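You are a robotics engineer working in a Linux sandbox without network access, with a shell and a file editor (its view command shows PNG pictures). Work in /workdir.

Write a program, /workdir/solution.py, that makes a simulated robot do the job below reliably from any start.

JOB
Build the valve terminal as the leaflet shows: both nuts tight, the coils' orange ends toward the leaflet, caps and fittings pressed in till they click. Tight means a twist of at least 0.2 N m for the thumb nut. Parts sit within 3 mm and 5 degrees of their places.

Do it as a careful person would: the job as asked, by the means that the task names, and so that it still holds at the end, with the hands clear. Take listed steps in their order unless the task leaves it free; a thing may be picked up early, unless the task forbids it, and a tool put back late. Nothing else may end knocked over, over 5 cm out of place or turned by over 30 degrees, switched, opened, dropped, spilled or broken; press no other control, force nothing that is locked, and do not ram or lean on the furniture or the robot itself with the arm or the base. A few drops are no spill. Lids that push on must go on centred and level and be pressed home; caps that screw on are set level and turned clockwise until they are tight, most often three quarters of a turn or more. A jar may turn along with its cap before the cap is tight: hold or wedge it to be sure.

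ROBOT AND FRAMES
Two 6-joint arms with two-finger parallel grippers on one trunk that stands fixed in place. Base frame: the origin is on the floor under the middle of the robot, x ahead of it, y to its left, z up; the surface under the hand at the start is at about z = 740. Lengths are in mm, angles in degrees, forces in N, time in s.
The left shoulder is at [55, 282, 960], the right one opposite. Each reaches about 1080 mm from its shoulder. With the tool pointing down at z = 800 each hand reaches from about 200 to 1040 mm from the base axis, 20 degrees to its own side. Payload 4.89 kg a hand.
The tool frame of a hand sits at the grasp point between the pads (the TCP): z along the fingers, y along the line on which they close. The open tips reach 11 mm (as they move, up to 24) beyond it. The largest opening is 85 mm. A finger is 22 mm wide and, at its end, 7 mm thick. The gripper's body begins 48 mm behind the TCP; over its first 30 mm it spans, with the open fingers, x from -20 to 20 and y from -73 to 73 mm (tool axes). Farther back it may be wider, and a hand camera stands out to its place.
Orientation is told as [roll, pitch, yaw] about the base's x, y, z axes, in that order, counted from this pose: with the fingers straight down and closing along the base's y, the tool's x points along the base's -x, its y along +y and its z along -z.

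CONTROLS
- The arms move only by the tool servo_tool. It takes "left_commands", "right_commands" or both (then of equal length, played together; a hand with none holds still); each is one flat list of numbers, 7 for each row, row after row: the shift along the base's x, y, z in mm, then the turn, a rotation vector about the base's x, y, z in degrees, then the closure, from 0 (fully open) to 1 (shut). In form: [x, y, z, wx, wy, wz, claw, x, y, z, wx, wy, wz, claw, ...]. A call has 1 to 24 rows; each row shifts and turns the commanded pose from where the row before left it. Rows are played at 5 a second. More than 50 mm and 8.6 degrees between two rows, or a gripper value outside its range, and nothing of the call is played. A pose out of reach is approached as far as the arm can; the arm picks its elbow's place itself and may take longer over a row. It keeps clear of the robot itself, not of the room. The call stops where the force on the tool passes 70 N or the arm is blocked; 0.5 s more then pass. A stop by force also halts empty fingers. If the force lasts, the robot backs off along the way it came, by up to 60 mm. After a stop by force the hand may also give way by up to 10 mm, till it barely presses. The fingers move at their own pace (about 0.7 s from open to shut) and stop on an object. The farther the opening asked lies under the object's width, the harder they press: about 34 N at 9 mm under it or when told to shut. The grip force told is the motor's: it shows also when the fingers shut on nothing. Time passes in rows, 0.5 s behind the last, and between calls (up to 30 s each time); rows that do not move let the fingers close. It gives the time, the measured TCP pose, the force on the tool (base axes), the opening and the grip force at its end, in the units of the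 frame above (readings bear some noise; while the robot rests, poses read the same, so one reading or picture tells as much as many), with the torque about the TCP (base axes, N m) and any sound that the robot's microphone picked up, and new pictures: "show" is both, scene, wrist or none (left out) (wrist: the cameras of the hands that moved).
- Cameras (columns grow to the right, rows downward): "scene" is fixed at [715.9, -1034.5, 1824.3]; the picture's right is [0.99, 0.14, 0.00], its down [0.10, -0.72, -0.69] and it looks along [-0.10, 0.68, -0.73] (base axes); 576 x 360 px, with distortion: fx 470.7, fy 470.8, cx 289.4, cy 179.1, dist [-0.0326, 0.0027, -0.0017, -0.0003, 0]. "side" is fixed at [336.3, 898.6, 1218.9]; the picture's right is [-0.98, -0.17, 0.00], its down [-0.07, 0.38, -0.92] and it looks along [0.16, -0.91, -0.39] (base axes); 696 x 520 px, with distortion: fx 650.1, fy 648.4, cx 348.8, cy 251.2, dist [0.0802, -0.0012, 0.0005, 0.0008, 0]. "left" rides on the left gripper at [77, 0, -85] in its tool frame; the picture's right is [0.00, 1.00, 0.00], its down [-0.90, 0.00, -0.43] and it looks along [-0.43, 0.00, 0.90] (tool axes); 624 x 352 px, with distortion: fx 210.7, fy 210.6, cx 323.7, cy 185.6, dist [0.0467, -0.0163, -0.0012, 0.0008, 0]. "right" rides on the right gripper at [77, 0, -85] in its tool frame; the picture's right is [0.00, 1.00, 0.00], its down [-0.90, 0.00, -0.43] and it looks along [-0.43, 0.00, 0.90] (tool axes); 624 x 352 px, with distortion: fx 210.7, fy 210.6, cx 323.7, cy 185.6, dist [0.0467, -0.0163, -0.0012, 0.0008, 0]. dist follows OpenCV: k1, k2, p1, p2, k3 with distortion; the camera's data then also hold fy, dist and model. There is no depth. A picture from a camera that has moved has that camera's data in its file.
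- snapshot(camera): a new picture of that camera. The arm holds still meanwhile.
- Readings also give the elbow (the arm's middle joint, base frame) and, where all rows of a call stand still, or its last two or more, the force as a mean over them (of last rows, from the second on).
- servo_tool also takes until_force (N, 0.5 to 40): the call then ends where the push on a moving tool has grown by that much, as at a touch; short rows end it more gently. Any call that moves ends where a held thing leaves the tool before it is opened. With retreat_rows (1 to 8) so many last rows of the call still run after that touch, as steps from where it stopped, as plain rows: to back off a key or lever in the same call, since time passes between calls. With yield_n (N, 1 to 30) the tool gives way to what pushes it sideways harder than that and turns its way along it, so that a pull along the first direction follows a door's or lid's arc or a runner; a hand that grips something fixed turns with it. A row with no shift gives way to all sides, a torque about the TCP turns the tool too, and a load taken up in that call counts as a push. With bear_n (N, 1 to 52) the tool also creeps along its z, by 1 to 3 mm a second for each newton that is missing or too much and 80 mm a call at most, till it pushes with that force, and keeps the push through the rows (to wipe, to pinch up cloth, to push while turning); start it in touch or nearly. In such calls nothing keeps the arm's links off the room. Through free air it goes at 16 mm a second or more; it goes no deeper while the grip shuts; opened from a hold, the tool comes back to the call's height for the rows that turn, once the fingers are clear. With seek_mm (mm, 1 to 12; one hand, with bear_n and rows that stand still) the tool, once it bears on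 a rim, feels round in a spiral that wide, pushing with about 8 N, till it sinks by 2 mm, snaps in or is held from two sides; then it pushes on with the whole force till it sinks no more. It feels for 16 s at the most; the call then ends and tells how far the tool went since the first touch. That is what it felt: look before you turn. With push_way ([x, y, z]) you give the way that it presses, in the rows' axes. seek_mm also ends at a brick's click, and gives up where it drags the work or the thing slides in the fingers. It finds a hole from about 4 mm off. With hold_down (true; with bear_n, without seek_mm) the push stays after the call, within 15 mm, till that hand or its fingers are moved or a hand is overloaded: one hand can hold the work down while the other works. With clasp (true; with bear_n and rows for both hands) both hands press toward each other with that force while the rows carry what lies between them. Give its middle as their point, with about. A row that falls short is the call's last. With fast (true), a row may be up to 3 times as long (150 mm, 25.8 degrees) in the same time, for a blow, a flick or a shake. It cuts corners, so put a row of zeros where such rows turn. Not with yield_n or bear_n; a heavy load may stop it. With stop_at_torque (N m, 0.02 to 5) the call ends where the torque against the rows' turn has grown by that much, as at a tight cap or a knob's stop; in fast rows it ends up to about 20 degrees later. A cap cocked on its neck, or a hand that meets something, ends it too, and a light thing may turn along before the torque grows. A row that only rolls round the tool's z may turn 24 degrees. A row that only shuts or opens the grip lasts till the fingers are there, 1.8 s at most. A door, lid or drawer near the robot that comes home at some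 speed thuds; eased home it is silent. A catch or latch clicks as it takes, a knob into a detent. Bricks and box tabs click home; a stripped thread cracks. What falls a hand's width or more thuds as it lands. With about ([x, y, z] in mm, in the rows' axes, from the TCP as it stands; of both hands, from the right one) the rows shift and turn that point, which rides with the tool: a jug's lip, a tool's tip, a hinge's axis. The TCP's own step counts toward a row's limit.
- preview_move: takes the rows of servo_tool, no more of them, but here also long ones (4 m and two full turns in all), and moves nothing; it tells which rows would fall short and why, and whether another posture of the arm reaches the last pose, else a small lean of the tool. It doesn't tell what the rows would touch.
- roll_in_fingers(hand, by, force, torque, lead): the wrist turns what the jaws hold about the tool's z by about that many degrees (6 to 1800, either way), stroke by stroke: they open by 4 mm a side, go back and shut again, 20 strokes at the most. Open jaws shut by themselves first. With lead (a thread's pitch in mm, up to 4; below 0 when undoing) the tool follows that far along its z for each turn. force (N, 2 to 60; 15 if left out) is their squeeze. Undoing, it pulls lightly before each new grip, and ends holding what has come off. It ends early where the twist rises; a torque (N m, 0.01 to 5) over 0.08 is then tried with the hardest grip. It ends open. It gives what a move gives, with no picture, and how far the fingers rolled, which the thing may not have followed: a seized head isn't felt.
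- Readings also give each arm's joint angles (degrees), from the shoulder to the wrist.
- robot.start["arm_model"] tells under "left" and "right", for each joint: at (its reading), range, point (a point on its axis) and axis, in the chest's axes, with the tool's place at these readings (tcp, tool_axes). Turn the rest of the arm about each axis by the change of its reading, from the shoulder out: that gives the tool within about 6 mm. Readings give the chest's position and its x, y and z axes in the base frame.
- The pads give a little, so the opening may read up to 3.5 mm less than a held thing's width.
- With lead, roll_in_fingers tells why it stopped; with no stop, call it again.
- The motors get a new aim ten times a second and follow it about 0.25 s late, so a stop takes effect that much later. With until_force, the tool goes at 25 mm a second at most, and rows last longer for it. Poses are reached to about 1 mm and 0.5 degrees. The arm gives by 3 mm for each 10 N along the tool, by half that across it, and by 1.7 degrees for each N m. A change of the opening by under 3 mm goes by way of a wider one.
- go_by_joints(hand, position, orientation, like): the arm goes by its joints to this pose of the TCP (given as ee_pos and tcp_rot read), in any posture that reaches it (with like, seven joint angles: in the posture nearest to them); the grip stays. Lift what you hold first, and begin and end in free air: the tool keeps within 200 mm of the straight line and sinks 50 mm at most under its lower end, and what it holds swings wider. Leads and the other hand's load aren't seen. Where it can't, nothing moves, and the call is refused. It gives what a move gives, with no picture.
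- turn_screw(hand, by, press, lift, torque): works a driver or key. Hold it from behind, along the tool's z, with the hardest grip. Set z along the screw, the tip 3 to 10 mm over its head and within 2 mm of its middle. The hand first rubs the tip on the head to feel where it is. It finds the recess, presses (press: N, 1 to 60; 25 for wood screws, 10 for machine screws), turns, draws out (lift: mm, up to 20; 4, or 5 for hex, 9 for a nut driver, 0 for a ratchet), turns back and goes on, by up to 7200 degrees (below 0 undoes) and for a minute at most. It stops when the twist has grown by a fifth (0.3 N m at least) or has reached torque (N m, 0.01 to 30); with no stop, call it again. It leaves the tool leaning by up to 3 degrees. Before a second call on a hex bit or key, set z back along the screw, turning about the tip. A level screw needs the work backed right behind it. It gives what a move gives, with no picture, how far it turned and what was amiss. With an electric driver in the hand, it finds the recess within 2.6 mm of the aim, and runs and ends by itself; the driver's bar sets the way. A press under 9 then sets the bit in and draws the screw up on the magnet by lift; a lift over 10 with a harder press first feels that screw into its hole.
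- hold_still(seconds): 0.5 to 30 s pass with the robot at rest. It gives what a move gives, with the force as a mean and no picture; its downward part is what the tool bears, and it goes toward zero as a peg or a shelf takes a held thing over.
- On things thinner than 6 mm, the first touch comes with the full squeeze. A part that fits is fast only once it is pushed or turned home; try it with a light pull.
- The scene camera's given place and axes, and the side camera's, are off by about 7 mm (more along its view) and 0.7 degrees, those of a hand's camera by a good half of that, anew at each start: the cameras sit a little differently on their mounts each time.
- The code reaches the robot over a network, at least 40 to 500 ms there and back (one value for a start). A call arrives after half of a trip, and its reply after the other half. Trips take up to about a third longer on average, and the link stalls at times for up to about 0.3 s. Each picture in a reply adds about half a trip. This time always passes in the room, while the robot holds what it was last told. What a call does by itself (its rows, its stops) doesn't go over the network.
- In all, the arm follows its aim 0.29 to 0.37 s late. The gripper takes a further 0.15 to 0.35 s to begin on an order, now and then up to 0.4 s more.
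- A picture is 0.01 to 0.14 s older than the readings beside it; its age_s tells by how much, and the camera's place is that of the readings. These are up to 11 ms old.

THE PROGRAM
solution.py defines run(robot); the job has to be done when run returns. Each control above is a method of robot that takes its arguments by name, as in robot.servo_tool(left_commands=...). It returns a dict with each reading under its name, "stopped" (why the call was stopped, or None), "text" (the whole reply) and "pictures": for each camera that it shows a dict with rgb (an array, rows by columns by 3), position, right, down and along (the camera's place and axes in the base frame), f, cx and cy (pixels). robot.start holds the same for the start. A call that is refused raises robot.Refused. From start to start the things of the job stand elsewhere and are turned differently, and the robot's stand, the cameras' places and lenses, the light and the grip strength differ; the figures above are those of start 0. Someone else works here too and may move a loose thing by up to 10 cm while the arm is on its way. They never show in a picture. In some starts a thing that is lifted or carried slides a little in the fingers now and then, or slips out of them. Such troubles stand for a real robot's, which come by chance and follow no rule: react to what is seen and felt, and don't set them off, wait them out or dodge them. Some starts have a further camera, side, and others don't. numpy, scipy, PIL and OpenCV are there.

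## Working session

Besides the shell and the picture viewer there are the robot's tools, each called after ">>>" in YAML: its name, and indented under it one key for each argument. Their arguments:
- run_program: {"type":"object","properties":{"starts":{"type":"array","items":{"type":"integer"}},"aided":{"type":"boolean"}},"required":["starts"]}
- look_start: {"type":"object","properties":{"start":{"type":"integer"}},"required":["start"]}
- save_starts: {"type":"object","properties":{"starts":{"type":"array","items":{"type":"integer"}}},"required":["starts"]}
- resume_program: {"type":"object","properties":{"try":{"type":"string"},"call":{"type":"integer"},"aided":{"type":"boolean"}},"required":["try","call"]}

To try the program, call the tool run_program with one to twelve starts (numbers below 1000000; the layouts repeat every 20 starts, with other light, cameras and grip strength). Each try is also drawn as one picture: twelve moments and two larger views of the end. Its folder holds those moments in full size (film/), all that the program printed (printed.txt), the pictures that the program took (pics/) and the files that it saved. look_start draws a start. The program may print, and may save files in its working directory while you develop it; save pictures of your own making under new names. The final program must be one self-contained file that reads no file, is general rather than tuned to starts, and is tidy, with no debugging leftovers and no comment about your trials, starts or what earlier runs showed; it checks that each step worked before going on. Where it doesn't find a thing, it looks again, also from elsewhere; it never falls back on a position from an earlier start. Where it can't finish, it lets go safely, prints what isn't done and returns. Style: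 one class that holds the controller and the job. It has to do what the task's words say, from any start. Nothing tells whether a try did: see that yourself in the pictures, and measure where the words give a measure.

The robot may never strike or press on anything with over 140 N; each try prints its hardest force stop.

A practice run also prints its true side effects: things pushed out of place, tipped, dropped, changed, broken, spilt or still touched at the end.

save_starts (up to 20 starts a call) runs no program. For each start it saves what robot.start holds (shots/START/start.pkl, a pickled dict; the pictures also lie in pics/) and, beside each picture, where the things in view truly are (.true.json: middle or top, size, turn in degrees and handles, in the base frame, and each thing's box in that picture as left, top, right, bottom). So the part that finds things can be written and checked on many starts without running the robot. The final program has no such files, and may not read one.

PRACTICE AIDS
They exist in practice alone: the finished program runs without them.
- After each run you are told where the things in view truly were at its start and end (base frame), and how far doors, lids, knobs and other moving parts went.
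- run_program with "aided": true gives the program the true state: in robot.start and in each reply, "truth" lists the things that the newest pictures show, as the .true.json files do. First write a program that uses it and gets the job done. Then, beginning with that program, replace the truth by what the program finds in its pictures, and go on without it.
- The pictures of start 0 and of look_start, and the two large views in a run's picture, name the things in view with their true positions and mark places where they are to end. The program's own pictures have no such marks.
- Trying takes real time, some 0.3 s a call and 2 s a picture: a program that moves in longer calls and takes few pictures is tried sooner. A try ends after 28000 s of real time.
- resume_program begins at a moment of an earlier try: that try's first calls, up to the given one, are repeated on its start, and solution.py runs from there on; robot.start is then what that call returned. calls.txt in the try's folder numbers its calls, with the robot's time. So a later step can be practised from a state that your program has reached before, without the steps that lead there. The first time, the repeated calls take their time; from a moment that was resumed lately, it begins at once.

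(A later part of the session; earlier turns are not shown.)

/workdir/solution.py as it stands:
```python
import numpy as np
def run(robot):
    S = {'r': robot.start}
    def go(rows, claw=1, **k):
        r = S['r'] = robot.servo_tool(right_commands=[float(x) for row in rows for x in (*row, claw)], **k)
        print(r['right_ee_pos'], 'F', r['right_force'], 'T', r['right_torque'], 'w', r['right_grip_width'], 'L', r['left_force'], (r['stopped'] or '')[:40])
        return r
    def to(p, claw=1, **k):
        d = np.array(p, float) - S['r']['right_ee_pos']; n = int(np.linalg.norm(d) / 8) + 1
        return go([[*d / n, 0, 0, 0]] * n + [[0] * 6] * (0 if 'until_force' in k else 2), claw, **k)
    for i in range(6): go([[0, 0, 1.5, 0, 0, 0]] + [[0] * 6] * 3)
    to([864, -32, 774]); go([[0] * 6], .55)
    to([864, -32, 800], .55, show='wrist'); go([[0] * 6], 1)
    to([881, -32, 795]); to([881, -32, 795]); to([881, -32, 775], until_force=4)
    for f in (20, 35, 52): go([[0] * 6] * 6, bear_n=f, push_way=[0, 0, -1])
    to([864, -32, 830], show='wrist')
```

```bash
cd /workdir; sed -n 210,430p src/h_hand*; cat dev/hook.py dev/build.py
```

```text
            index, which = np.unravel_index(costs.argmin(), costs.shape)
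            self.set_opening(HANDS[index], opening)
            self.travel(HANDS[index], raised(poses[which], 22))
            self.trim(HANDS[index], raised(poses[which], 22), 0.7)
            return HANDS[index], poses[which]

    def push_home(self, part):
        """Pushes on top of a part with the finger tips, where they can get at it, and feels whether it is then at its seat's height."""
        spec = KINDS[part.kind]
        tips = frame((0, 0, spec.top + tip_reach(spec.straddle)), DOWN)
        chosen = self.come_over(part, likewise('nut', part.pose) @ tips, spec.straddle)
        if chosen:
            hand, pose = chosen
            self.heard = ''
            if self.lower(hand, raised(pose, -4), force=4, step=2.5):
                self.press(hand, 30 if spec.clicks else 8)
            rise = self.tool(hand)[2, 3] - pose[2, 3]
            self.note('pushed', part.kind, round(rise, 1), self.heard)
            self.lift(hand, 30)
            if abs(rise) > 2.2:
                self.dispute(part, 'is not on its seat')

    def tighten(self, part):
        """Runs a nut down its stud till the twist rises, and checks that it has come all the way."""
        part.pose = self.deck @ part.seat
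        chosen = self.come_over(part, likewise('nut', part.pose) @ frame((0, 0, 31.5), DOWN), 36)
        if not chosen:
            self.dispute(part, 'cannot be got at')
        hand, pose = chosen
        if self.lower(hand, pose):
            self.dispute(part, 'cannot be got at')
        reached = 0
        for _ in range(7):
            self.trim(hand, frame(pose[:3, 3], swing(self.tool(hand)[:3, 2], -UP) @ self.tool(hand)[:3, :3]), 0.7)
            self.reply = self.robot.roll_in_fingers(hand=hand, by=1080, lead=1, force=28, torque=NUT_TORQUE)
            self.set_opening(hand, self.width(hand))
            slipping = re.search(r'at about (\d+\.\d+) N m', self.reply['text'])
            reached = max(reached, float(slipping[1]) if slipping else NUT_TORQUE * ('rose to the torque' in self.reply['text']))
            if reached > 1.25 * TIGHT:
                break
        self.lift(hand, 60, still=2, show=True)
        if reached < TIGHT:
            raise self.Trouble('the nut does not get tight')
        if not self.seen_home([self.look(hand)], part):
            self.push_home(part)

    def square(self, part):
        """Turns a coil straight on its tube by shutting the fingers on its flat sides."""
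        chosen = self.come_over(part, likewise('bar', part.pose) @ frame((0, 0, 36), DOWN), 40)
        if chosen:
            hand, pose = chosen
            if not self.lower(hand, pose):
                self.trim(hand, pose)
                self.open_to(hand, 20)
                self.open_to(hand, 34)
            self.lift(hand, 40)

    def lay_aside(self, part):
        """Lays a part on free table, nearer to upright if it is not. Gives whether that could be planned."""
        rests = sorted(restings(part.kind), key=lambda rest: -rest[2, 2])
        if part.kind in FITTINGS and tilt(part.pose) > 30:
            rests = rests[1:2] + rests[:1]
        for rest in rests:
            plan = rest[2, 2] > -0.5 and self.plan(part, self.spare_goals(part, rest))
            if plan:
                self.set_down(self.take(part, plan))
                return True
        return False

    def set_down(self, plan):
        load = self.load
        goal = self.hover(plan.goal, plan.goals, 12)
        self.lower(load.hand, raised(goal, -4) @ inv(load.grip), force=2, step=1.5)
        view = self.let_go()
        load.part.pose = goal
        self.confirm(view, load.part)

    def drag(self, part, goals):
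        """Slides a part, with shut finger tips on its top, to where it can be gripped. Gives whether there is such a place."""
        obstacles, centre = self.obstacles(self.things(part)), middle(part.kind, part.pose)
        fixed = self.relief([(MODELS[name], pose) for name, pose in self.fixtures.items()] + [(MODELS[other.kind], other.pose) for other in self.parts if other.seated])
        standing = self.relief([(MODELS[other.kind], other.pose) for other in self.parts if other is not part and other.pose is not None and other.kind in FITTINGS])
        points, top = apply(part.pose, skin(part.kind)), apply(part.pose, np.vstack(MODELS[part.kind].solids[0][1:]))[:, 2].max()
        points = points[points[:, 2] < points[:, 2].min() + 12]
        pushes = np.array([frame([*centre[:2], top + tip_reach(0)], turn(0, 0, yaw) @ DOWN) for yaw in range(-180, 180, 15)])
        options, best = [], None
        for distance, bearing in product((8, 14, 20, 26, 32, 40, 55), range(0, 360, 30)):
            shift = turn(0, 0, bearing)[:, 0] * distance
            swept = points + np.linspace(0.3, 1, 12)[:, None, None] * shift
            blocked = [(ground[self.cells(swept)] > swept[..., 2] + 2).any() for ground in (fixed, standing, obstacles.top)]
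            if not blocked[0]:
                options.append((distance / 15 + 8 * blocked[1] + 3 * blocked[2], shift))
        for cost, shift in sorted(options, key=lambda option: option[0]):
            if best and cost + 4 > best[0]:
                break
            plan = self.plan(part, goals, frame(shift) @ part.pose, obstacles)
            for hand in HANDS if plan else ():
                costs = sum(self.costs(hand, obstacles, frame(share * shift) @ pushes, -2 * LEAST_GAP, 30) for share in (0, 0.5, 1)) / 6
                if cost + plan.cost + costs.min() < (best[0] if best else np.inf):
                    best = cost + plan.cost + costs.min(), hand, pushes[costs.argmin()], shift
        if not best:
            return False
        _, hand, push, shift = best
        self.note('drag', part.kind, hand, shift.round(), round(best[0], 1))
        self.set_opening(hand, 0)
        self.travel(hand, raised(push, 50), still=2, show=True)
        self.confirm(self.look(hand), part)
        self.lower(hand, raised(push, 15))
        self.trim(hand, raised(push, 15), 0.8)
        if not self.lower(hand, raised(push, -5), force=4, step=2.5):
            self.dispute(part, 'is not under the fingers')
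        count = int(norm(shift) / 3) + 1
        self.servo(hand, [[0] * 6] * 3 + [[*(shift + unit(shift)) / count, 0, 0, 0]] * count, bear_n=8)
        self.lift(hand, 30)
        views, start, part.pose, self.focus = self.circle(centre + shift), part.pose, None, centre
        found = self.search(views, part.kind, [[np.array([frame(share * shift) @ start for share in np.linspace(0, 1.1, 12)])]], obstacles.top)
        if not found or found[0][1] < FAIR_MERIT:
            raise self.Trouble(f'the {part.kind} is not where it was slid to')
        part.pose = found[0][0]
        return True

    # The job

    def over_seat(self, part, goals):
        """Whether a loose part has come to stand on or in this seat, and has not been found amiss there."""
        offsets = inv(goals) @ part.pose
        near = (norm(offsets[:, :2, 3], axis=1) < 3) & (abs(offsets[:, 2, 3] - 3) < 6) & (np.trace(offsets[:, :3, :3], axis1=1, axis2=2) > 2.95)
        return near.any() and self.disputes(part.kind, goals[0]) < 2

    def fill(self, slot):
        """Brings a part of the right kind to a seat, by way of a better place if it cannot be brought directly."""
        kind, goals = slot.kind, likewise(slot.kind, self.deck @ slot.seat)
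        for attempt in range(6):
            loose = [part for part in self.parts if part.kind == kind and not part.seated and part.pose is not None]
            loose = [part for part in loose if (abs(apply(inv(self.deck), middle(kind, part.pose))[:2]) < [55, 185]).all()] or loose
            if not loose:
                raise self.Trouble(f'no {kind} is to be seen')
            there = [part for part in loose if self.over_seat(part, goals)]
            plans = [] if there else [(plan, part) for part in loose for plan in [self.plan(part, goals)] if plan]
            plan, part = min(plans, key=lambda item: item[0].cost) if plans else (None, (there or loose)[0])
            self.note('plan', kind, plan and (plan.hand, round(plan.cost, 1), plan.pick[:3, 3].round(), self.attitude(plan.hand, plan.pick)[3:].round(), self.attitude(plan.hand, plan.goal @ plan.grasp.tool)[3:].round(), round(plan.opening)))
            slot.pose, part.pose = part.pose, slot.pose
            if there:
                slot.pose = goals[0]
                return None if kind == 'nut' else self.push_home(slot)
            if kind == 'bar' and (not plan or plan.cost > 8 and not attempt) and self.drag(slot, goals):
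                continue
            if plan:
                return self.insert(self.take(slot, plan))
            if not (self.lay_aside(slot) or self.drag(slot, goals)):
                break
        self.dispute(slot, 'cannot be gripped where it is')

    def audit(self):
        """Looks over all that is seated; pushes home what is in doubt and turns coils straight."""
        views = [self.look_at(self.busy, apply(self.deck, (0, y, 30)), yaw, (0, 0), 190) for y in (120, 0, -120) for yaw in (0, 100 * SIDE[self.busy])]
        for part in self.parts:
            if part.seated:
                value, rise, turned = self.inspect(self.best_views(views, apply(part.pose, (0, 0, KINDS[part.kind].top))), part)
                if part.kind == 'coil' and (abs(turned) > 2.5 or value < 0.25):
                    self.square(part)
                if value < 0.25 or abs(rise) > 2:
                    self.push_home(part)

    def recover(self):
        """Frees the hand after a trouble and finds everything anew."""
        self.lift(self.busy, 40)
        if self.load:
            load = self.load
            goals = np.concatenate([self.spare_goals(load.part, rest) for rest in restings(load.part.kind)])
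            costs = self.costs(load.hand, self.obstacles(self.things()), goals @ inv(load.grip), load.width, 30) + 5 * (1 - goals[:, 2, 2])
            self.set_down(NS(goal=goals[costs.argmin()], goals=goals))
        self.survey()

    def build(self):
        self.find_manifold()
        self.survey()
        troubles, upset = 0, False
        while True:
            try:
                if upset:
                    self.recover()
                upset = False
                for slot in self.parts:
                    if not slot.seated:
                        self.fill(slot)
                        if slot.kind == 'nut':
                            self.tighten(slot)
                        slot.seated = True
                return self.audit()
            except self.Trouble as trouble:
                print(f'Trouble: {trouble}.')
                troubles, upset = troubles + 1, True
                if troubles > MOST_TROUBLES:
                    raise

    def run(self):
        try:
            self.build()
        except (self.Trouble, self.robot.Refused) as trouble:
            print(f'Giving up: {trouble}.')
        if self.load:
            self.lower(self.load.hand, raised(self.tool(self.load.hand), -300), force=3)
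            self.let_go()
        for hand in HANDS:
            self.park(hand)
        missing = [part.kind for part in self.parts if not part.seated]
        print('Not done: ' + ', '.join(missing) + '.' if missing else 'The valve terminal is built.')


def run(robot):
    ValveTerminal(robot).run()


import pickle, time, traceback
np.set_printoptions(suppress=True, linewidth=200, precision=2, legacy='1.25')
class Logged:
    def __init__(self, robot):
        self.r = robot; self.start = robot.start; self.Refused = robot.Refused; self.log = open('log.txt', 'w'); self.dump = open('replies.pkl', 'wb'); self.n = 0; self.t0 = time.time()
        pickle.dump(robot.start, self.dump)
    def __getattr__(self, name):
        def call(**kw):
            r = getattr(self.r, name)(**kw); self.n += 1
            small = dict(r); small['pictures'] = {c: dict(p, rgb=cv2.imencode('.png', p['rgb'])[1]) for c, p in (r.get('pictures') or {}).items()}
            pickle.dump((name, kw, small), self.dump); self.dump.flush()
            h = kw.get('hand') or ('left' if 'left_commands' in kw else 'right')
            extra = [x for x in r['text'].split('\n') if not x.startswith(('left', 'right', 'chest', 'clock', 'picture'))]
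            if name != 'snapshot':
                print(f'    #{self.n} {r["clock"]:.0f}s', h[0], name[:5], len(kw.get(h + '_commands', [])) // 7, {k: v for k, v in kw.items() if 'comm' not in k} or '', r[h + '_ee_pos'], r[h + '_tcp_rot'], 'F', r[h + '_force'], 'w', r[h + '_grip_width'], extra or '', file=self.log, flush=True)
            return r
        return call
def run(robot):
    L = Logged(robot); job = ValveTerminal(L)
    job.note = lambda *a: print(f'[{L.n} {time.time() - L.t0:.0f}]', *a, file=L.log, flush=True)
    globals()['print'], plain = (lambda *a, **k: (plain(*a, **k), k or job.note('PRINT', *a))), __import__('builtins').print
    events = open('events.pkl', 'wb')
    pack = lambda v: NS(**{k: x for k, x in vars(v).items() if k not in ('image', 'open', 'rgb')}, png=cv2.imencode('.png', v.rgb)[1])
    def spy(name):
        method = getattr(job, name)
        def call(*a, **k):
            views = [job.look(job.load.hand)] if name == 'check_grip' else [a[0]] if isinstance(a[0], NS) else a[0] if name == 'inspect' or OPTS.get('full', 1) else []
            pickle.dump(NS(tag=name, n=L.n, views=[pack(v) for v in views], mount=job.mount, balance=job.balance, fixtures=job.fixtures, parts=job.parts, load=job.load,
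                           args=[x for x in a if isinstance(x, NS) and not hasattr(x, 'rgb')]), events); events.flush()
            return method(*a, **k)
        setattr(job, name, call)
    for name in ('check_grip', 'confirm', 'inspect', 'find_parts'): spy(name)
    survey = job.survey
    def logged_survey(*a):
        try: survey(*a)
        finally: job.note('survey', job.deck[:3, 3], *[p.kind[:3] + (' MISSING' if p.pose is None else ' %.2f' % p.merit + ('(%d,%d,%d t%.0f)' % (*p.pose[:3, 3], tilt(p.pose)) if tilt(p.pose) > 1 or p.merit < .5 or p.pose[2, 3] > 746 else '')) for p in job.parts if not p.seated])
    job.survey = logged_survey
    if STATE:
        job.mount = {k: np.array(v) for k, v in STATE['mount'].items()}; job.balance = {k: np.float32(v) for k, v in STATE['balance'].items()}
        job.fixtures = {k: np.array(v) for k, v in STATE['fixtures'].items()}; job.set_deck(job.fixtures['manifold']); job.calibrated = True
        for p, (pose, seated) in zip(job.parts, STATE['parts']): p.pose, p.seated = None if pose is None else np.array(pose), seated
        for h in HANDS: job.set_opening(h, job.width(h))
        job.busy = min(HANDS, key=lambda h: abs(job.tool(h)[1, 3] - job.deck[1, 3]))
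        job.find_manifold = lambda: None
        def first():
            job.survey = logged_survey
            if OPTS.get('survey'): logged_survey()
        job.survey = first
    class Enough(BaseException): pass
    fill = job.fill
    def limited_fill(slot):
        if [p is slot for p in job.parts].index(True) >= int(OPTS.get('until', 99)) or time.time() - L.t0 > float(OPTS.get('limit', 5000)): raise Enough()
        return fill(slot)
    job.fill = limited_fill
    try: job.run()
    except Enough: print('DEV STOP')
    except Exception: job.note(traceback.format_exc()); raise
import sys, glob, pickle, base64, zlib
s = ''.join(open(f).read() for f in sorted(glob.glob('/workdir/src/*.py')))
a = sys.argv[1:]
if a[:1] == ['dev']:
    state, opts = None, dict(x.split('=') for x in a[1:])
    if 'run' in opts:   # resume with the state of the last event up to call n; the first `seated` parts are seated
        f = open(f'/workdir/runs/{opts["run"]}/events.pkl', 'rb')
        while True:
            try: e = pickle.load(f)
            except EOFError: break
            if e.n > int(opts['n']): break
            last = e
        for p in last.parts[:int(opts.get('seated', 0))]: p.seated = True
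        tolist = lambda x: None if x is None else x.tolist()
        state = dict(mount={k: tolist(v) for k, v in last.mount.items()}, balance={k: tolist(v) for k, v in last.balance.items()}, fixtures={k: tolist(v) for k, v in last.fixtures.items()},
                     parts=[(tolist(p.pose), p.seated) for p in last.parts])
    s += f'\nSTATE = {state!r}\nOPTS = {opts!r}\n' + open('/workdir/dev/hook.py').read()
open('/workdir/solution.py', 'w').write(s); compile(s, 'solution.py', 'exec'); print(len(s.split('\n')), 'lines')
```

```bash
cd /workdir; cat dev/x1.py; ls runs; ls runs/016_start11; tail -20 runs/016_start11/printed.txt; ls shots/11 shots/11/pics
```

```text
import numpy as np
def run(robot):
    S = {'r': robot.start}
    def go(rows, claw=1, **k):
        r = S['r'] = robot.servo_tool(right_commands=[float(x) for row in rows for x in (*row, claw)], **k)
        print(r['right_ee_pos'], 'F', r['right_force'], 'T', r['right_torque'], 'w', r['right_grip_width'], 'L', r['left_force'], (r['stopped'] or '')[:40])
        return r
    def to(p, claw=1, **k):
        d = np.array(p, float) - S['r']['right_ee_pos']; n = int(np.linalg.norm(d) / 8) + 1
        return go([[*d / n, 0, 0, 0]] * n + [[0] * 6] * (0 if 'until_force' in k else 2), claw, **k)
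    for i in range(6): go([[0, 0, 1.5, 0, 0, 0]] + [[0] * 6] * 3)
    to([864, -32, 774]); go([[0] * 6], .55)
    to([864, -32, 800], .55, show='wrist'); go([[0] * 6], 1)
    to([881, -32, 795]); to([881, -32, 795]); to([881, -32, 775], until_force=4)
    for f in (20, 35, 52): go([[0] * 6] * 6, bear_n=f, push_way=[0, 0, -1])
    to([864, -32, 830], show='wrist')
002_start8
003_start0
004_start0
005_start0
006_start0
007_start0
008_start0
009_start0
010_start0
010_start1
010_start2
011_start1
011_start10
011_start12
011_start13
011_start14
011_start17
011_start19
011_start2
011_start6
011_start9
012_start0
012_start3
012_start4
012_start5
013_start1
013_start11
013_start12
013_start13
013_start17
013_start18
013_start19
013_start2
013_start6
013_start7
013_start8
013_start9
014_start11
015_start11
016_start11
calls.txt
film
film.png
pics
printed.txt
solution.py
[863.7, -31.8, 773.9] F [4.3, 0.9, -3.9] T [0.03, -0.13, -0.06] w 25.9 L [-9.5, 0.6, 35.7] 
[863.7, -31.8, 773.9] F [4.7, 0.5, -5.8] T [0.03, -0.12, 0.0] w 25.9 L [-9.6, 1.1, 36.3] 
[863.6, -31.8, 774.0] F [6.5, 1.8, -6.8] T [0.05, -0.14, -0.01] w 25.9 L [-10.2, 0.6, 36.5] 
[863.6, -31.9, 774.1] F [6.3, 1.0, -9.8] T [0.05, -0.18, 0.03] w 25.9 L [-10.1, 0.2, 36.5] 
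[863.4, -32.0, 774.2] F [7.1, 0.4, -12.0] T [0.04, -0.12, 0.02] w 25.9 L [-9.6, 0.4, 37.4] 
[863.1, -32.4, 775.5] F [5.7, 1.0, -12.2] T [0.05, -0.13, 0.03] w 25.9 L [-10.4, 0.5, 36.5] 
[863.1, -32.4, 775.6] F [3.3, 0.3, -9.2] T [0.01, -0.01, 0.05] w 25.9 L [-10.7, 0.4, 36.9] 
[863.7, -32.2, 774.9] F [0.4, -0.3, 0.9] T [0.03, -0.02, 0.03] w 38.5 L [-10.0, -0.3, 35.9] 
[864.8, -30.9, 805.7] F [0.6, 0.3, -0.8] T [0.02, -0.03, 0.01] w 38.5 L [-8.7, -0.8, 36.0] 
[864.9, -31.2, 805.7] F [0.0, 0.7, -0.3] T [0.0, 0.0, 0.01] w 0.0 L [-8.3, 0.7, 35.7] 
[880.6, -32.6, 795.8] F [0.2, -0.6, 0.2] T [0.01, -0.02, -0.03] w 0.0 L [-8.9, 0.0, 35.9] 
[881.2, -31.5, 794.7] F [0.6, -0.3, 0.5] T [0.02, -0.02, -0.01] w 0.0 L [-8.9, -0.6, 35.8] 
[881.7, -31.7, 783.8] F [0.0, 0.1, 1.3] T [-0.01, 0.0, -0.03] w 0.0 L [-8.5, 0.7, 36.1] stopped in row 3 (right hand): the force
[881.8, -31.6, 783.2] F [-1.5, -1.0, 19.5] T [-0.1, 0.12, 0.02] w 0.0 L [-7.1, -0.5, 34.3] 
[882.0, -31.5, 782.7] F [-2.6, -2.0, 35.8] T [-0.21, 0.25, -0.02] w 0.0 L [-6.9, 0.1, 34.0] 
[883.8, -31.6, 783.1] F [-0.5, 0.2, 8.4] T [-0.06, 0.02, 0.03] w 0.0 L [-3.4, 2.6, 6.7] stopped in row 4 (right hand): the force
[864.3, -31.5, 828.2] F [0.2, 0.3, 0.0] T [0.0, 0.02, 0.01] w 0.0 L [-0.9, -0.6, 5.3] 
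shots/11:
pics
start.pkl

shots/11/pics:
000_left.json
000_left.png
000_left.true.json
000_right.json
000_right.png
000_right.true.json
000_scene.json
000_scene.png
000_scene.true.json
000_side.json
000_side.png
000_side.true.json
```

```bash
cd /workdir; sed -n 150,160p runs/014_start11/calls.txt | cut -c1-300; grep -n "right" runs/014_start11/log.txt | tail -3 | cut -c1-250; tail -30 runs/014_start11/log.txt | cut -c1-220; cat shots/11/pics/000_scene.true.json | head -c 2500
```

```text
150 620.6 s servo_tool
151 622.2 s servo_tool
152 623.5 s servo_tool
153 624.7 s servo_tool
154 626.2 s servo_tool
155 631.3 s servo_tool
156 634.7 s servo_tool
157 636.4 s servo_tool
158 637.7 s servo_tool
159 639.0 s servo_tool
160 640.2 s servo_tool
92:    #67 812s r servo 4  [859.7, -34.7, 790.0] [0.1, -15.2, 62.0] F [0.0, -0.4, -1.1] w 0.1 ['stopped in row 3 (right hand): the held thing left the tool; the commanded pose is now the measured one']
121:[94 277] plan nut ('right', 5.1, array([853., -13., 774.]), array([-0.,  0., 84.]), array([-0., -0., 15.]), 38)
152:    #114 978s r servo 2  [851.1, -12.2, 784.7] [-0.4, -0.3, 95.1] F [-0.7, 0.2, 0.7] w 0.2 ['stopped in row 2 (right hand): the held thing left the tool; the commanded pose is now the measured one']
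    #115 981s r servo 4  [850.3, -10.6, 823.2] [-0.4, -0.3, 95.1] F [-0.5, -0.4, -0.6] w 0.2 
    #116 986s l servo 17  [431.2, 559.6, 982.5] [-0.1, 0.9, 0.4] F [-0.3, 0.2, -0.5] w 0.1 
    #117 991s r servo 18 {'show': 'wrist'} [851.9, -17.4, 890.8] [0.1, 0.0, 0.0] F [0.3, 0.6, -0.2] w 0.2 
    #118 994s r servo 10 {'show': 'wrist'} [845.8, -9.1, 888.4] [0.1, 0.0, 59.9] F [-0.2, -0.5, -0.6] w 0.2 
    #119 1000s r servo 21 {'show': 'wrist'} [847.5, -25.0, 889.5] [0.0, -0.1, -59.5] F [1.0, 0.3, 0.9] w 0.2 
    #120 1003s r servo 13 {'show': 'wrist'} [703.9, -9.8, 874.1] [-0.4, 22.0, -0.5] F [0.2, 0.0, -0.6] w 0.2 
    #121 1007s r servo 13 {'show': 'wrist'} [681.7, -20.3, 884.3] [-14.8, 2.6, -80.3] F [-0.3, -0.4, -0.3] w 0.2 
    #122 1010s r servo 10 {'show': 'wrist'} [642.0, -20.0, 888.3] [0.1, 0.2, -124.9] F [0.2, 0.3, -0.3] w 0.2 
    #123 1016s r servo 24  [613.5, -2.8, 883.0] [-11.9, -11.0, 48.0] F [0.4, 0.3, -0.1] w 0.2 
    #124 1018s r servo 8 {'show': 'wrist'} [605.6, 1.5, 882.1] [-20.1, -0.1, 90.0] F [-0.3, 0.7, -0.4] w 0.2 
    #125 1023s r servo 16 {'show': 'wrist'} [785.1, -128.4, 912.4] [0.2, 0.1, 0.1] F [-0.4, -0.4, -0.3] w 0.2 
    #126 1026s r servo 9 {'show': 'wrist'} [930.2, -298.9, 931.1] [-0.1, -12.0, 0.2] F [-0.6, -0.3, -0.3] w 0.2 
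    #127 1028s r servo 5 {'show': 'wrist'} [931.9, -422.1, 933.1] [0.0, -12.1, -0.1] F [0.2, 0.2, 0.2] w 0.2 
    #128 1030s r servo 7 {'show': 'wrist'} [733.0, -400.5, 912.8] [0.2, -0.1, -0.2] F [-0.7, -0.2, -0.3] w 0.2 
    #129 1033s r servo 7 {'show': 'wrist'} [551.3, -380.0, 914.9] [-0.1, 0.2, -0.2] F [0.1, 0.4, -0.5] w 0.2 
    #130 1036s r servo 8 {'show': 'wrist'} [547.6, -135.6, 915.1] [-0.1, 0.1, 0.3] F [0.1, 0.3, 0.7] w 0.2 
    #131 1039s r servo 11  [431.0, -559.5, 997.3] [0.0, -0.2, -0.2] F [-0.7, -0.2, 0.2] w 0.2 
    #132 1044s l servo 17 {'show': 'wrist'} [700.4, -11.8, 874.9] [-0.1, 21.8, -0.1] F [0.4, -1.5, 0.8] w 0.1 
    #133 1047s l servo 13 {'show': 'wrist'} [684.7, 2.5, 883.6] [14.9, 2.8, 80.4] F [-0.1, -0.7, -0.4] w 0.1 
    #134 1050s l servo 10 {'show': 'wrist'} [642.3, -2.9, 887.7] [0.0, -0.3, 124.9] F [-0.1, 0.9, 0.0] w 0.1 
    #135 1056s l servo 24  [613.1, -16.3, 883.1] [11.6, -10.6, -48.1] F [-0.2, -0.2, 0.1] w 0.1 
    #136 1059s l servo 8 {'show': 'wrist'} [605.2, -20.1, 881.8] [20.0, 0.1, -89.8] F [-0.2, -0.2, 0.1] w 0.1 
    #137 1063s l servo 16 {'show': 'wrist'} [784.3, 111.0, 913.9] [0.1, 0.2, -0.1] F [-0.7, -0.3, -0.1] w 0.1 
    #138 1066s l servo 9 {'show': 'wrist'} [929.2, 279.6, 929.8] [0.0, -12.3, 0.1] F [0.7, -0.1, -0.1] w 0.1 
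    #139 1068s l servo 5 {'show': 'wrist'} [931.2, 398.7, 932.7] [-0.3, -11.9, 0.1] F [0.1, -0.5, -0.1] w 0.1 
    #140 1071s l servo 7 {'show': 'wrist'} [736.9, 382.5, 914.0] [0.1, -0.1, 0.1] F [1.1, -0.3, -0.5] w 0.1 
    #141 1073s l servo 7 {'show': 'wrist'} [549.3, 357.7, 915.2] [0.1, 0.0, 0.1] F [-0.1, 0.1, -0.4] w 0.1 
    #142 1076s l servo 8 {'show': 'wrist'} [548.2, 116.1, 912.3] [-0.1, 0.2, -0.2] F [-0.1, 0.5, -1.1] w 0.1 
[142 418] survey [647.74  -9.95 763.58] nut 0.74 coi 0.78 coi 0.72 coi 0.63 coi 0.62 cap 0.71 cap 0.70 cap 0.69 cap 0.56 sil 0.71 sil 0.62 gau 0.67 gre 0.71
[142 418] PRINT DEV STOP
{"time_s": 0.0, "things": [{"name": "blue solenoid valve", "centre": [711.0, 448.0, 772.0], "size": [26.0, 92.0, 64.0], "yaw": -92.0, "tilt": 0, "foot_top_z": [740.0, 804.0], "box": [210, 101, 237, 121]}, {"name": "solenoid coil", "centre": [664.0, -296.0, 757.0], "size": [24.0, 39.0, 26.0], "yaw": 100.0, "tilt": 0, "foot_top_z": [744.0, 770.0], "box": [254, 282, 273, 301]}, {"name": "white solenoid valve", "centre": [661.0, 320.0, 776.0], "size": [26.0, 92.0, 64.0], "yaw": 94.0, "tilt": 0, "foot_top_z": [744.0, 808.0], "box": [202, 126, 231, 145]}, {"name": "solenoid coil", "centre": [486.0, -71.0, 753.0], "size": [24.0, 39.0, 26.0], "yaw": -25.0, "tilt": 0, "foot_top_z": [740.0, 766.0], "box": [169, 230, 183, 247]}, {"name": "white solenoid valve", "centre": [859.0, 375.0, 772.0], "size": [26.0, 92.0, 64.0], "yaw": 85.0, "tilt": 0, "foot_top_z": [740.0, 804.0], "box": [255, 107, 282, 124]}, {"name": "solenoid coil", "centre": [730.0, -180.0, 753.0], "size": [24.0, 39.0, 26.0], "yaw": 101.0, "tilt": 0, "foot_top_z": [740.0, 766.0], "box": [268, 238, 285, 255]}, {"name": "blue solenoid valve", "centre": [784.0, 249.0, 776.0], "size": [26.0, 92.0, 64.0], "yaw": -90.0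, "tilt": 0, "foot_top_z": [744.0, 808.0], "box": [242, 128, 271, 150]}, {"name": "solenoid coil", "centre": [482.0, -293.0, 753.0], "size": [24.0, 39.0, 26.0], "yaw": 81.0, "tilt": 0, "foot_top_z": [740.0, 766.0], "box": [175, 305, 194, 323]}, {"name": "clamp bar", "centre": [739.0, -10.0, 745.0], "size": [260.0, 18.0, 10.0], "yaw": -90.0, "tilt": 0, "foot_top_z": [740.0, 750.0], "box": [250, 171, 279, 238]}, {"name": "red coil cap", "centre": [957.0, 280.0, 747.0], "size": [19.0, 18.0, 14.0], "yaw": -82.0, "tilt": 0, "foot_top_z": [740.0, 753.0]}, {"name": "red coil cap", "centre": [471.0, 2.0, 747.0], "size": [19.0, 18.0, 14.0], "yaw": -13.0, "tilt": 0, "foot_top_z": [740.0, 753.0], "box": [164, 217, 173, 224]}, {"name": "red coil cap", "centre": [931.0, 325.0, 747.0], "size": [19.0, 18.0, 14.0], "yaw": -69.0, "tilt": 0, "foot_top_z": [740.0, 753.0], "box": [289, 121, 294, 127]}, {"name": "red coil cap", "centre": [708.0, 49.0, 747.0], "size": [19.0, 18.0, 14.0], "yaw": 88.0, "tilt": 0, "foot_top_z": [740.0, 753.0], "box": [245, 187, 252, 193]}, {"name": "thumb nut", "centre": [864.0, -32.0, 752.0], "size": [27.0, 27.0, 15.0], "yaw": -177.0, "tilt": 0, "foot_top_z": [745.0, 760.0], "box": [302, 191, 311, 199]}, {"name": "thumb nut", "centre": [831.0, 146.0, 751.0], "size": [27.0, 27.0, 15.0],
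```

```bash
cd /workdir; cat > dev/x2.py <<'E'
import numpy as np
def run(robot):
    S = {'r': robot.start}
    def go(rows, claw=1, **k):
        r = S['r'] = robot.servo_tool(right_commands=[float(x) for row in rows for x in (*row, claw)], **k)
        print(r['right_ee_pos'], r['right_tcp_rot'], 'F', r['right_force'], 'T', r['right_torque'], 'w', r['right_grip_width'], 'L', r['left_force'], r['left_ee_pos'], (r['stopped'] or '')[:60])
        return r
    go([[0] * 6] * 2)
    for i in range(14):
        r = go([[0, 0, 1.5, 0, 0, 0]] + [[0] * 6] * 3)
        if r['right_force'][2] < -19: break
    for i in range(3):
        r = robot.hold_still(seconds=20); print('hold', r['right_ee_pos'], r['right_force'])
    for s in (1, -1, 1, -1):
        for i in range(3): go([[0, 2.0 * s, 0, 0, 0, 0]] * (1 if s == 1 and S.get('first', 1) else 2) + [[0] * 6] * 2)
        S['first'] = 0
    go([[0, 0, 5, 0, 0, 0]] * 6, show='wrist')
E
cp dev/x2.py solution.py
```

```text
(no output)
```

>>> resume_program:
  try: "014_start11"
  call: 157
  aided: true

```text
start 11: the program ran to its end; ended at 744 s after 31 calls; force stops 0; side effects: vt smalls is still touched; picture: runs/017_start11/film.png
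truly, at the start (base frame, mm): blue solenoid valve middle [711.0, 448.0, 772.0], turned -92.0 degrees; solenoid coil middle [664.0, -296.0, 757.0], turned 100.0 degrees; white solenoid valve middle [661.0, 320.0, 776.0], turned 94.0 degrees; solenoid coil middle [486.0, -71.0, 753.0], turned -25.0 degrees; white solenoid valve middle [859.0, 375.0, 772.0], turned 85.0 degrees; solenoid coil middle [730.0, -180.0, 753.0], turned 101.0 degrees; blue solenoid valve middle [784.0, 249.0, 776.0], turned -90.0 degrees; solenoid coil middle [482.0, -293.0, 753.0], turned 81.0 degrees; clamp bar middle [739.0, -10.0, 745.0], turned -90.0 degrees; red coil cap middle [957.0, 280.0, 747.0], turned -82.0 degrees; red coil cap middle [471.0, 2.0, 747.0], turned -13.0 degrees; red coil cap middle [931.0, 325.0, 747.0], turned -69.0 degrees; red coil cap middle [708.0, 49.0, 747.0], turned 88.0 degrees; thumb nut middle [864.0, -32.0, 752.0], turned -177.0 degrees; thumb nut middle [831.0, 146.0, 751.0], turned 131.0 degrees; exhaust silencer middle [891.0, -311.0, 765.0], turned -4.0 degrees
truly, at the end (base frame, mm): blue solenoid valve middle [643.0, 65.0, 796.0], turned -89.0 degrees; solenoid coil middle [664.0, -296.0, 757.0], turned 100.0 degrees; white solenoid valve middle [642.0, 15.0, 796.0], turned -89.0 degrees; solenoid coil middle [486.0, -71.0, 753.0], turned -25.0 degrees; white solenoid valve middle [642.0, -35.0, 796.0], turned -90.0 degrees; solenoid coil middle [730.0, -180.0, 753.0], turned 101.0 degrees; blue solenoid valve middle [643.0, -85.0, 796.0], turned -89.0 degrees; solenoid coil middle [482.0, -293.0, 753.0], turned 81.0 degrees; clamp bar middle [635.0, -9.0, 797.0], turned -90.0 degrees; red coil cap middle [957.0, 280.0, 747.0], turned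 -82.0 degrees; red coil cap middle [471.0, 2.0, 747.0], turned -13.0 degrees; red coil cap middle [931.0, 325.0, 747.0], turned -69.0 degrees; red coil cap middle [708.0, 49.0, 747.0], turned 88.0 degrees; thumb nut middle [864.0, -32.0, 753.0], turned -173.0 degrees; thumb nut middle [635.0, 106.0, 810.0], turned 92.0 degrees; exhaust silencer middle [891.0, -311.0, 765.0], turned -4.0 degrees
80.6] F [4.5, -0.3, -14.9] T [-0.03, -0.14, 0.03] w 25.9 L [-9.7, 0.1, 35.4] [816.8, 82.1, 769.6] 
[862.6, -31.3, 793.9] [-0.3, -0.2, 80.6] F [0.4, 0.7, 2.1] T [-0.03, 0.02, 0.01] w 0.0 L [-4.9, -0.1, 32.0] [817.5, 82.2, 769.3] 
[862.4, -31.9, 791.0] [0.1, -0.1, 80.6] F [0.1, 0.4, -0.8] T [-0.01, 0.05, 0.04] w 0.0 L [-5.9, -0.4, 32.7] [817.4, 82.2, 769.3] stopped in row 1 (right hand): the held thing left the tool;
[862.2, -31.5, 791.5] [0.1, -0.1, 80.6] F [0.2, -0.4, -0.3] T [0.01, 0.01, 0.05] w 0.0 L [-5.6, 0.4, 34.0] [817.5, 82.2, 769.3] 
[863.2, -31.2, 792.4] [0.1, -0.1, 80.6] F [-0.3, -0.4, 0.4] T [0.01, 0.02, 0.01] w 0.0 L [-5.7, 1.4, 33.3] [817.5, 82.2, 769.3] 
hold [863.2, -31.2, 792.5] [-0.1, -0.2, -0.1]
hold [863.2, -31.2, 792.5] [-0.2, 0.2, -0.3]
hold [863.2, -31.2, 792.5] [0.3, 0.0, -0.6]
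[863.1, -29.5, 792.2] [0.1, -0.1, 80.6] F [0.2, -0.2, -1.0] T [0.02, 0.0, 0.02] w 0.0 L [-4.7, 1.1, 33.9] [817.7, 82.2, 769.3] 
[863.7, -27.2, 793.0] [0.1, -0.1, 80.6] F [-0.9, 0.1, -0.1] T [0.01, 0.0, -0.03] w 0.0 L [-5.4, 0.1, 32.7] [817.7, 82.2, 769.3] 
[863.1, -25.5, 792.7] [0.1, -0.1, 80.6] F [-0.2, 0.7, 0.5] T [0.01, 0.01, -0.02] w 0.0 L [-5.3, 0.9, 32.7] [817.7, 82.2, 769.3] 
[863.2, -29.4, 792.7] [0.1, -0.1, 80.6] F [-0.1, -0.2, -0.2] T [-0.02, -0.01, -0.01] w 0.0 L [-5.2, 0.7, 33.4] [817.7, 82.2, 769.3] 
[862.6, -33.9, 793.4] [0.1, -0.1, 80.6] F [0.1, -0.5, -0.5] T [0.03, -0.01, 0.01] w 0.0 L [-4.6, -0.1, 32.9] [817.7, 82.2, 769.3] 
[862.5, -37.1, 793.1] [0.1, -0.1, 80.6] F [0.4, -0.5, 0.1] T [-0.02, -0.01, 0.01] w 0.0 L [-4.8, -0.2, 33.8] [817.7, 82.2, 769.3] 
[863.0, -33.5, 793.1] [0.1, -0.1, 80.6] F [-0.3, -0.4, 0.8] T [-0.01, 0.02, -0.03] w 0.0 L [-6.4, 0.4, 33.2] [817.7, 82.2, 769.3] 
[862.9, -29.4, 792.7] [0.1, -0.1, 80.6] F [-0.2, 0.2, 0.0] T [-0.01, 0.01, 0.02] w 0.0 L [-5.0, -0.1, 33.2] [817.7, 82.2, 769.3] 
[863.7, -25.7, 792.8] [0.1, -0.1, 80.6] F [0.4, -0.4, 0.5] T [-0.01, 0.01, -0.01] w 0.0 L [-4.8, 0.0, 33.1] [817.7, 82.1, 769.3] 
[863.2, -29.5, 792.5] [0.1, -0.1, 80.6] F [0.5, -0.6, -0.1] T [0.0, 0.02, 0.01] w 0.0 L [-4.8, 0.0, 34.2] [817.7, 82.2, 769.3] 
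[863.7, -33.0, 793.1] [0.1, -0.1, 80.6] F [-0.2, 0.7, 0.6] T [0.02, 0.02, 0.03] w 0.0 L [-4.5, -0.2, 33.2] [817.7, 82.2, 769.3] 
[863.1, -37.2, 792.9] [0.1, -0.1, 80.6] F [-0.4, -0.1, 0.8] T [-0.02, -0.01, -0.03] w 0.0 L [-5.0, 0.3, 33.2] [817.7, 82.2, 769.3] 
[863.4, -37.2, 822.5] [0.0, -0.1, 80.6] F [0.5, 0.6, 0.5] T [0.04, 0.02, 0.02] w 0.0 L [-4.2, 0.1, 33.4] [817.7, 82.1, 769.3]
```

```bash
cd /workdir; head -14 runs/017_start11/printed.txt
```

```text
[863.6, -31.8, 773.9] [-0.1, -0.1, 80.5] F [3.2, 0.2, -0.5] T [0.01, -0.1, -0.06] w 25.9 L [-9.3, 0.6, 35.5] [817.0, 82.4, 769.6] 
[863.6, -31.8, 773.9] [-0.1, -0.2, 80.5] F [3.9, 0.5, -1.8] T [0.02, -0.11, -0.06] w 25.9 L [-9.2, 0.8, 36.3] [817.0, 82.4, 769.6] 
[863.7, -31.8, 773.9] [-0.1, -0.2, 80.5] F [5.1, 0.6, -5.2] T [0.04, -0.11, 0.02] w 25.9 L [-9.2, 0.3, 36.1] [817.0, 82.4, 769.6] 
[863.7, -31.8, 774.0] [0.0, -0.1, 80.6] F [5.7, 0.7, -8.1] T [0.05, -0.18, 0.01] w 25.9 L [-10.0, 0.2, 36.5] [817.1, 82.4, 769.6] 
[863.6, -31.9, 774.1] [0.0, -0.1, 80.6] F [7.0, 1.6, -10.2] T [0.03, -0.11, 0.03] w 25.9 L [-9.3, 0.5, 37.3] [817.1, 82.4, 769.6] 
[863.2, -32.1, 774.2] [0.1, -0.1, 80.6] F [5.6, 1.1, -11.0] T [0.06, -0.12, 0.03] w 25.9 L [-9.6, 0.5, 37.2] [816.9, 82.3, 769.6] 
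[862.8, -32.5, 775.9] [0.1, 0.0, 80.7] F [6.5, 1.5, -12.7] T [0.04, -0.08, 0.05] w 25.9 L [-9.5, 0.4, 35.2] [816.8, 82.1, 769.6] 
[862.8, -32.7, 776.8] [0.1, 0.0, 80.6] F [6.3, -0.2, -15.5] T [0.0, -0.13, 0.01] w 25.9 L [-9.5, 1.0, 35.5] [816.8, 82.1, 769.6] 
[862.8, -32.7, 777.7] [0.3, 0.1, 80.6] F [2.6, 0.6, -14.9] T [-0.01, -0.06, 0.0] w 25.9 L [-9.2, 0.8, 34.5] [816.8, 82.1, 769.6] 
[863.0, -32.5, 779.5] [0.3, 0.1, 80.6] F [2.7, 0.0, -15.7] T [-0.01, -0.1, 0.03] w 25.9 L [-9.1, 0.1, 35.5] [816.8, 82.1, 769.6] 
[862.9, -32.6, 780.7] [0.1, 0.1, 80.6] F [4.5, -0.3, -14.9] T [-0.03, -0.14, 0.03] w 25.9 L [-9.7, 0.1, 35.4] [816.8, 82.1, 769.6] 
[862.6, -31.3, 793.9] [-0.3, -0.2, 80.6] F [0.4, 0.7, 2.1] T [-0.03, 0.02, 0.01] w 0.0 L [-4.9, -0.1, 32.0] [817.5, 82.2, 769.3] 
[862.4, -31.9, 791.0] [0.1, -0.1, 80.6] F [0.1, 0.4, -0.8] T [-0.01, 0.05, 0.04] w 0.0 L [-5.9, -0.4, 32.7] [817.4, 82.2, 769.3] stopped in row 1 (right hand): the held thing left the tool;
[862.2, -31.5, 791.5] [0.1, -0.1, 80.6] F [0.2, -0.4, -0.3] T [0.01, 0.01, 0.05] w 0.0 L [-5.6, 0.4, 34.0] [817.5, 82.2, 769.3] 
```

```bash
cd /workdir; cat > dev/x2.py <<'E'
import numpy as np
def run(robot):
    S = {'r': robot.start}
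    def say(tag, r):
        S['r'] = r
        t = [x for x in r.get('truth') or [] if 'nut' in x['name'] and x['centre'][0] > 800]
        print(tag, r['right_ee_pos'], 'F', r['right_force'], 'w', r['right_grip_width'], 'L', r['left_force'][2], (r['stopped'] or '')[:50], [(x['centre'], x['yaw'], x['tilt'], x['foot_top_z']) for x in t] if r.get('pictures') else '')
        return r
    def go(rows, claw=1, **k):
        return say('go', robot.servo_tool(right_commands=[float(x) for row in rows for x in (*row, claw)], **k))
    def to(p, claw=1, **k):
        d = np.array(p, float) - S['r']['right_ee_pos']; n = int(np.linalg.norm(d) / 8) + 1
        return go([[*d / n, 0, 0, 0]] * n + [[0] * 6] * (0 if 'until_force' in k else 2), claw, **k)
    go([[0, 0, 1.5, 0, 0, 0]] * 5 + [[0] * 6] * 3, show='wrist')
    for i in range(3): say('hold', robot.hold_still(seconds=30))
    go([[0] * 6], show='wrist')
    go([[0] * 6], .55)
    to([864, -32, 800], .55, show='wrist'); go([[0] * 6], 1)
    to([882, -32, 795]); to([882, -32, 795]); to([882, -32, 775], until_force=4)
    go([[0] * 6] * 6, bear_n=25, push_way=[0, 0, -1])
    go([[0] * 6] * 6, bear_n=45, push_way=[0, 0, -1], hold_down=True)
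    for i in range(4): say('hold', robot.hold_still(seconds=30))
    to([864, -32, 830], show='wrist')
E
cp dev/x2.py solution.py
```

```text
(no output)
```

>>> resume_program:
  try: "014_start11"
  call: 157
  aided: true

```text
start 11: the program ran to its end; ended at 873 s after 18 calls; force stops 0; side effects: vt smalls is still touched; picture: runs/018_start11/film.png
truly, at the start (base frame, mm): blue solenoid valve middle [711.0, 448.0, 772.0], turned -92.0 degrees; solenoid coil middle [664.0, -296.0, 757.0], turned 100.0 degrees; white solenoid valve middle [661.0, 320.0, 776.0], turned 94.0 degrees; solenoid coil middle [486.0, -71.0, 753.0], turned -25.0 degrees; white solenoid valve middle [859.0, 375.0, 772.0], turned 85.0 degrees; solenoid coil middle [730.0, -180.0, 753.0], turned 101.0 degrees; blue solenoid valve middle [784.0, 249.0, 776.0], turned -90.0 degrees; solenoid coil middle [482.0, -293.0, 753.0], turned 81.0 degrees; clamp bar middle [739.0, -10.0, 745.0], turned -90.0 degrees; red coil cap middle [957.0, 280.0, 747.0], turned -82.0 degrees; red coil cap middle [471.0, 2.0, 747.0], turned -13.0 degrees; red coil cap middle [931.0, 325.0, 747.0], turned -69.0 degrees; red coil cap middle [708.0, 49.0, 747.0], turned 88.0 degrees; thumb nut middle [864.0, -32.0, 752.0], turned -177.0 degrees; thumb nut middle [831.0, 146.0, 751.0], turned 131.0 degrees; exhaust silencer middle [891.0, -311.0, 765.0], turned -4.0 degrees
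truly, at the end (base frame, mm): blue solenoid valve middle [643.0, 65.0, 796.0], turned -89.0 degrees; solenoid coil middle [664.0, -296.0, 757.0], turned 100.0 degrees; white solenoid valve middle [642.0, 15.0, 796.0], turned -89.0 degrees; solenoid coil middle [486.0, -71.0, 753.0], turned -25.0 degrees; white solenoid valve middle [642.0, -35.0, 796.0], turned -90.0 degrees; solenoid coil middle [730.0, -180.0, 753.0], turned 101.0 degrees; blue solenoid valve middle [643.0, -85.0, 796.0], turned -89.0 degrees; solenoid coil middle [482.0, -293.0, 753.0], turned 81.0 degrees; clamp bar middle [635.0, -9.0, 797.0], turned -90.0 degrees; red coil cap middle [957.0, 280.0, 747.0], turned -82.0 degrees; red coil cap middle [471.0, 2.0, 747.0], turned -13.0 degrees; red coil cap middle [931.0, 325.0, 747.0], turned -69.0 degrees; red coil cap middle [708.0, 49.0, 747.0], turned 88.0 degrees; thumb nut middle [844.0, -31.0, 751.0], turned -179.0 degrees; thumb nut middle [635.0, 106.0, 810.0], turned 92.0 degrees; exhaust silencer middle [891.0, -311.0, 765.0], turned -4.0 degrees
go [863.1, -32.2, 774.1] F [7.0, -0.8, -12.0] w 25.9 L 36.5  [([863.0, -33.0, 752.0], -174.0, 0, [745.0, 760.0])]
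hold [862.9, -32.4, 775.6] F [5.0, 0.4, -9.4] w 25.9 L 36.3  
hold [862.8, -32.6, 777.1] F [3.7, 0.8, -8.1] w 25.9 L 36.5  
hold [862.3, -32.3, 782.2] F [1.0, 0.2, -0.5] w 25.9 L 35.8  
go [862.8, -31.6, 781.7] F [0.1, 0.8, -0.3] w 25.9 L 35.4  [([863.0, -32.0, 761.0], -174.0, 1, [753.0, 768.0])]
go [863.1, -31.9, 781.7] F [0.1, -0.5, 0.5] w 38.3 L 36.2  
go [865.1, -31.4, 800.0] F [-0.1, 0.4, -0.3] w 38.3 L 35.2  [([863.0, -32.0, 757.0], -175.0, 0, [750.0, 765.0])]
go [865.3, -31.8, 800.0] F [-0.6, 0.3, -0.8] w 0.0 L 34.9  
go [881.5, -33.4, 795.3] F [-0.8, 0.1, 0.1] w 0.0 L 35.7  
go [882.5, -31.6, 795.4] F [-0.5, -0.6, -0.1] w 0.0 L 35.6  
go [881.1, -31.2, 774.0] F [-0.9, -0.2, 0.4] w 0.0 L 35.1  
go [880.7, -30.5, 763.7] F [-6.7, -2.4, 24.1] w 0.0 L 32.9  
go [880.7, -30.5, 763.7] F [-14.3, -4.4, 45.0] w 0.0 L 34.1  
hold [880.8, -30.5, 763.7] F [-13.5, -3.8, 45.0] w 0.0 L 33.7  
hold [881.0, -30.5, 763.7] F [-13.2, -3.6, 44.9] w 0.0 L 33.8  
hold [881.1, -30.5, 763.7] F [-12.5, -4.6, 44.0] w 0.0 L 33.7  
hold [881.3, -30.8, 763.9] F [-11.4, -3.6, 43.5] w 0.0 L 34.1  
go [863.9, -32.6, 803.5] F [0.3, -1.0, -0.2] w 0.0 L 36.2  [([844.0, -31.0, 751.0], -179.0, 0, [744.0, 759.0])]
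```

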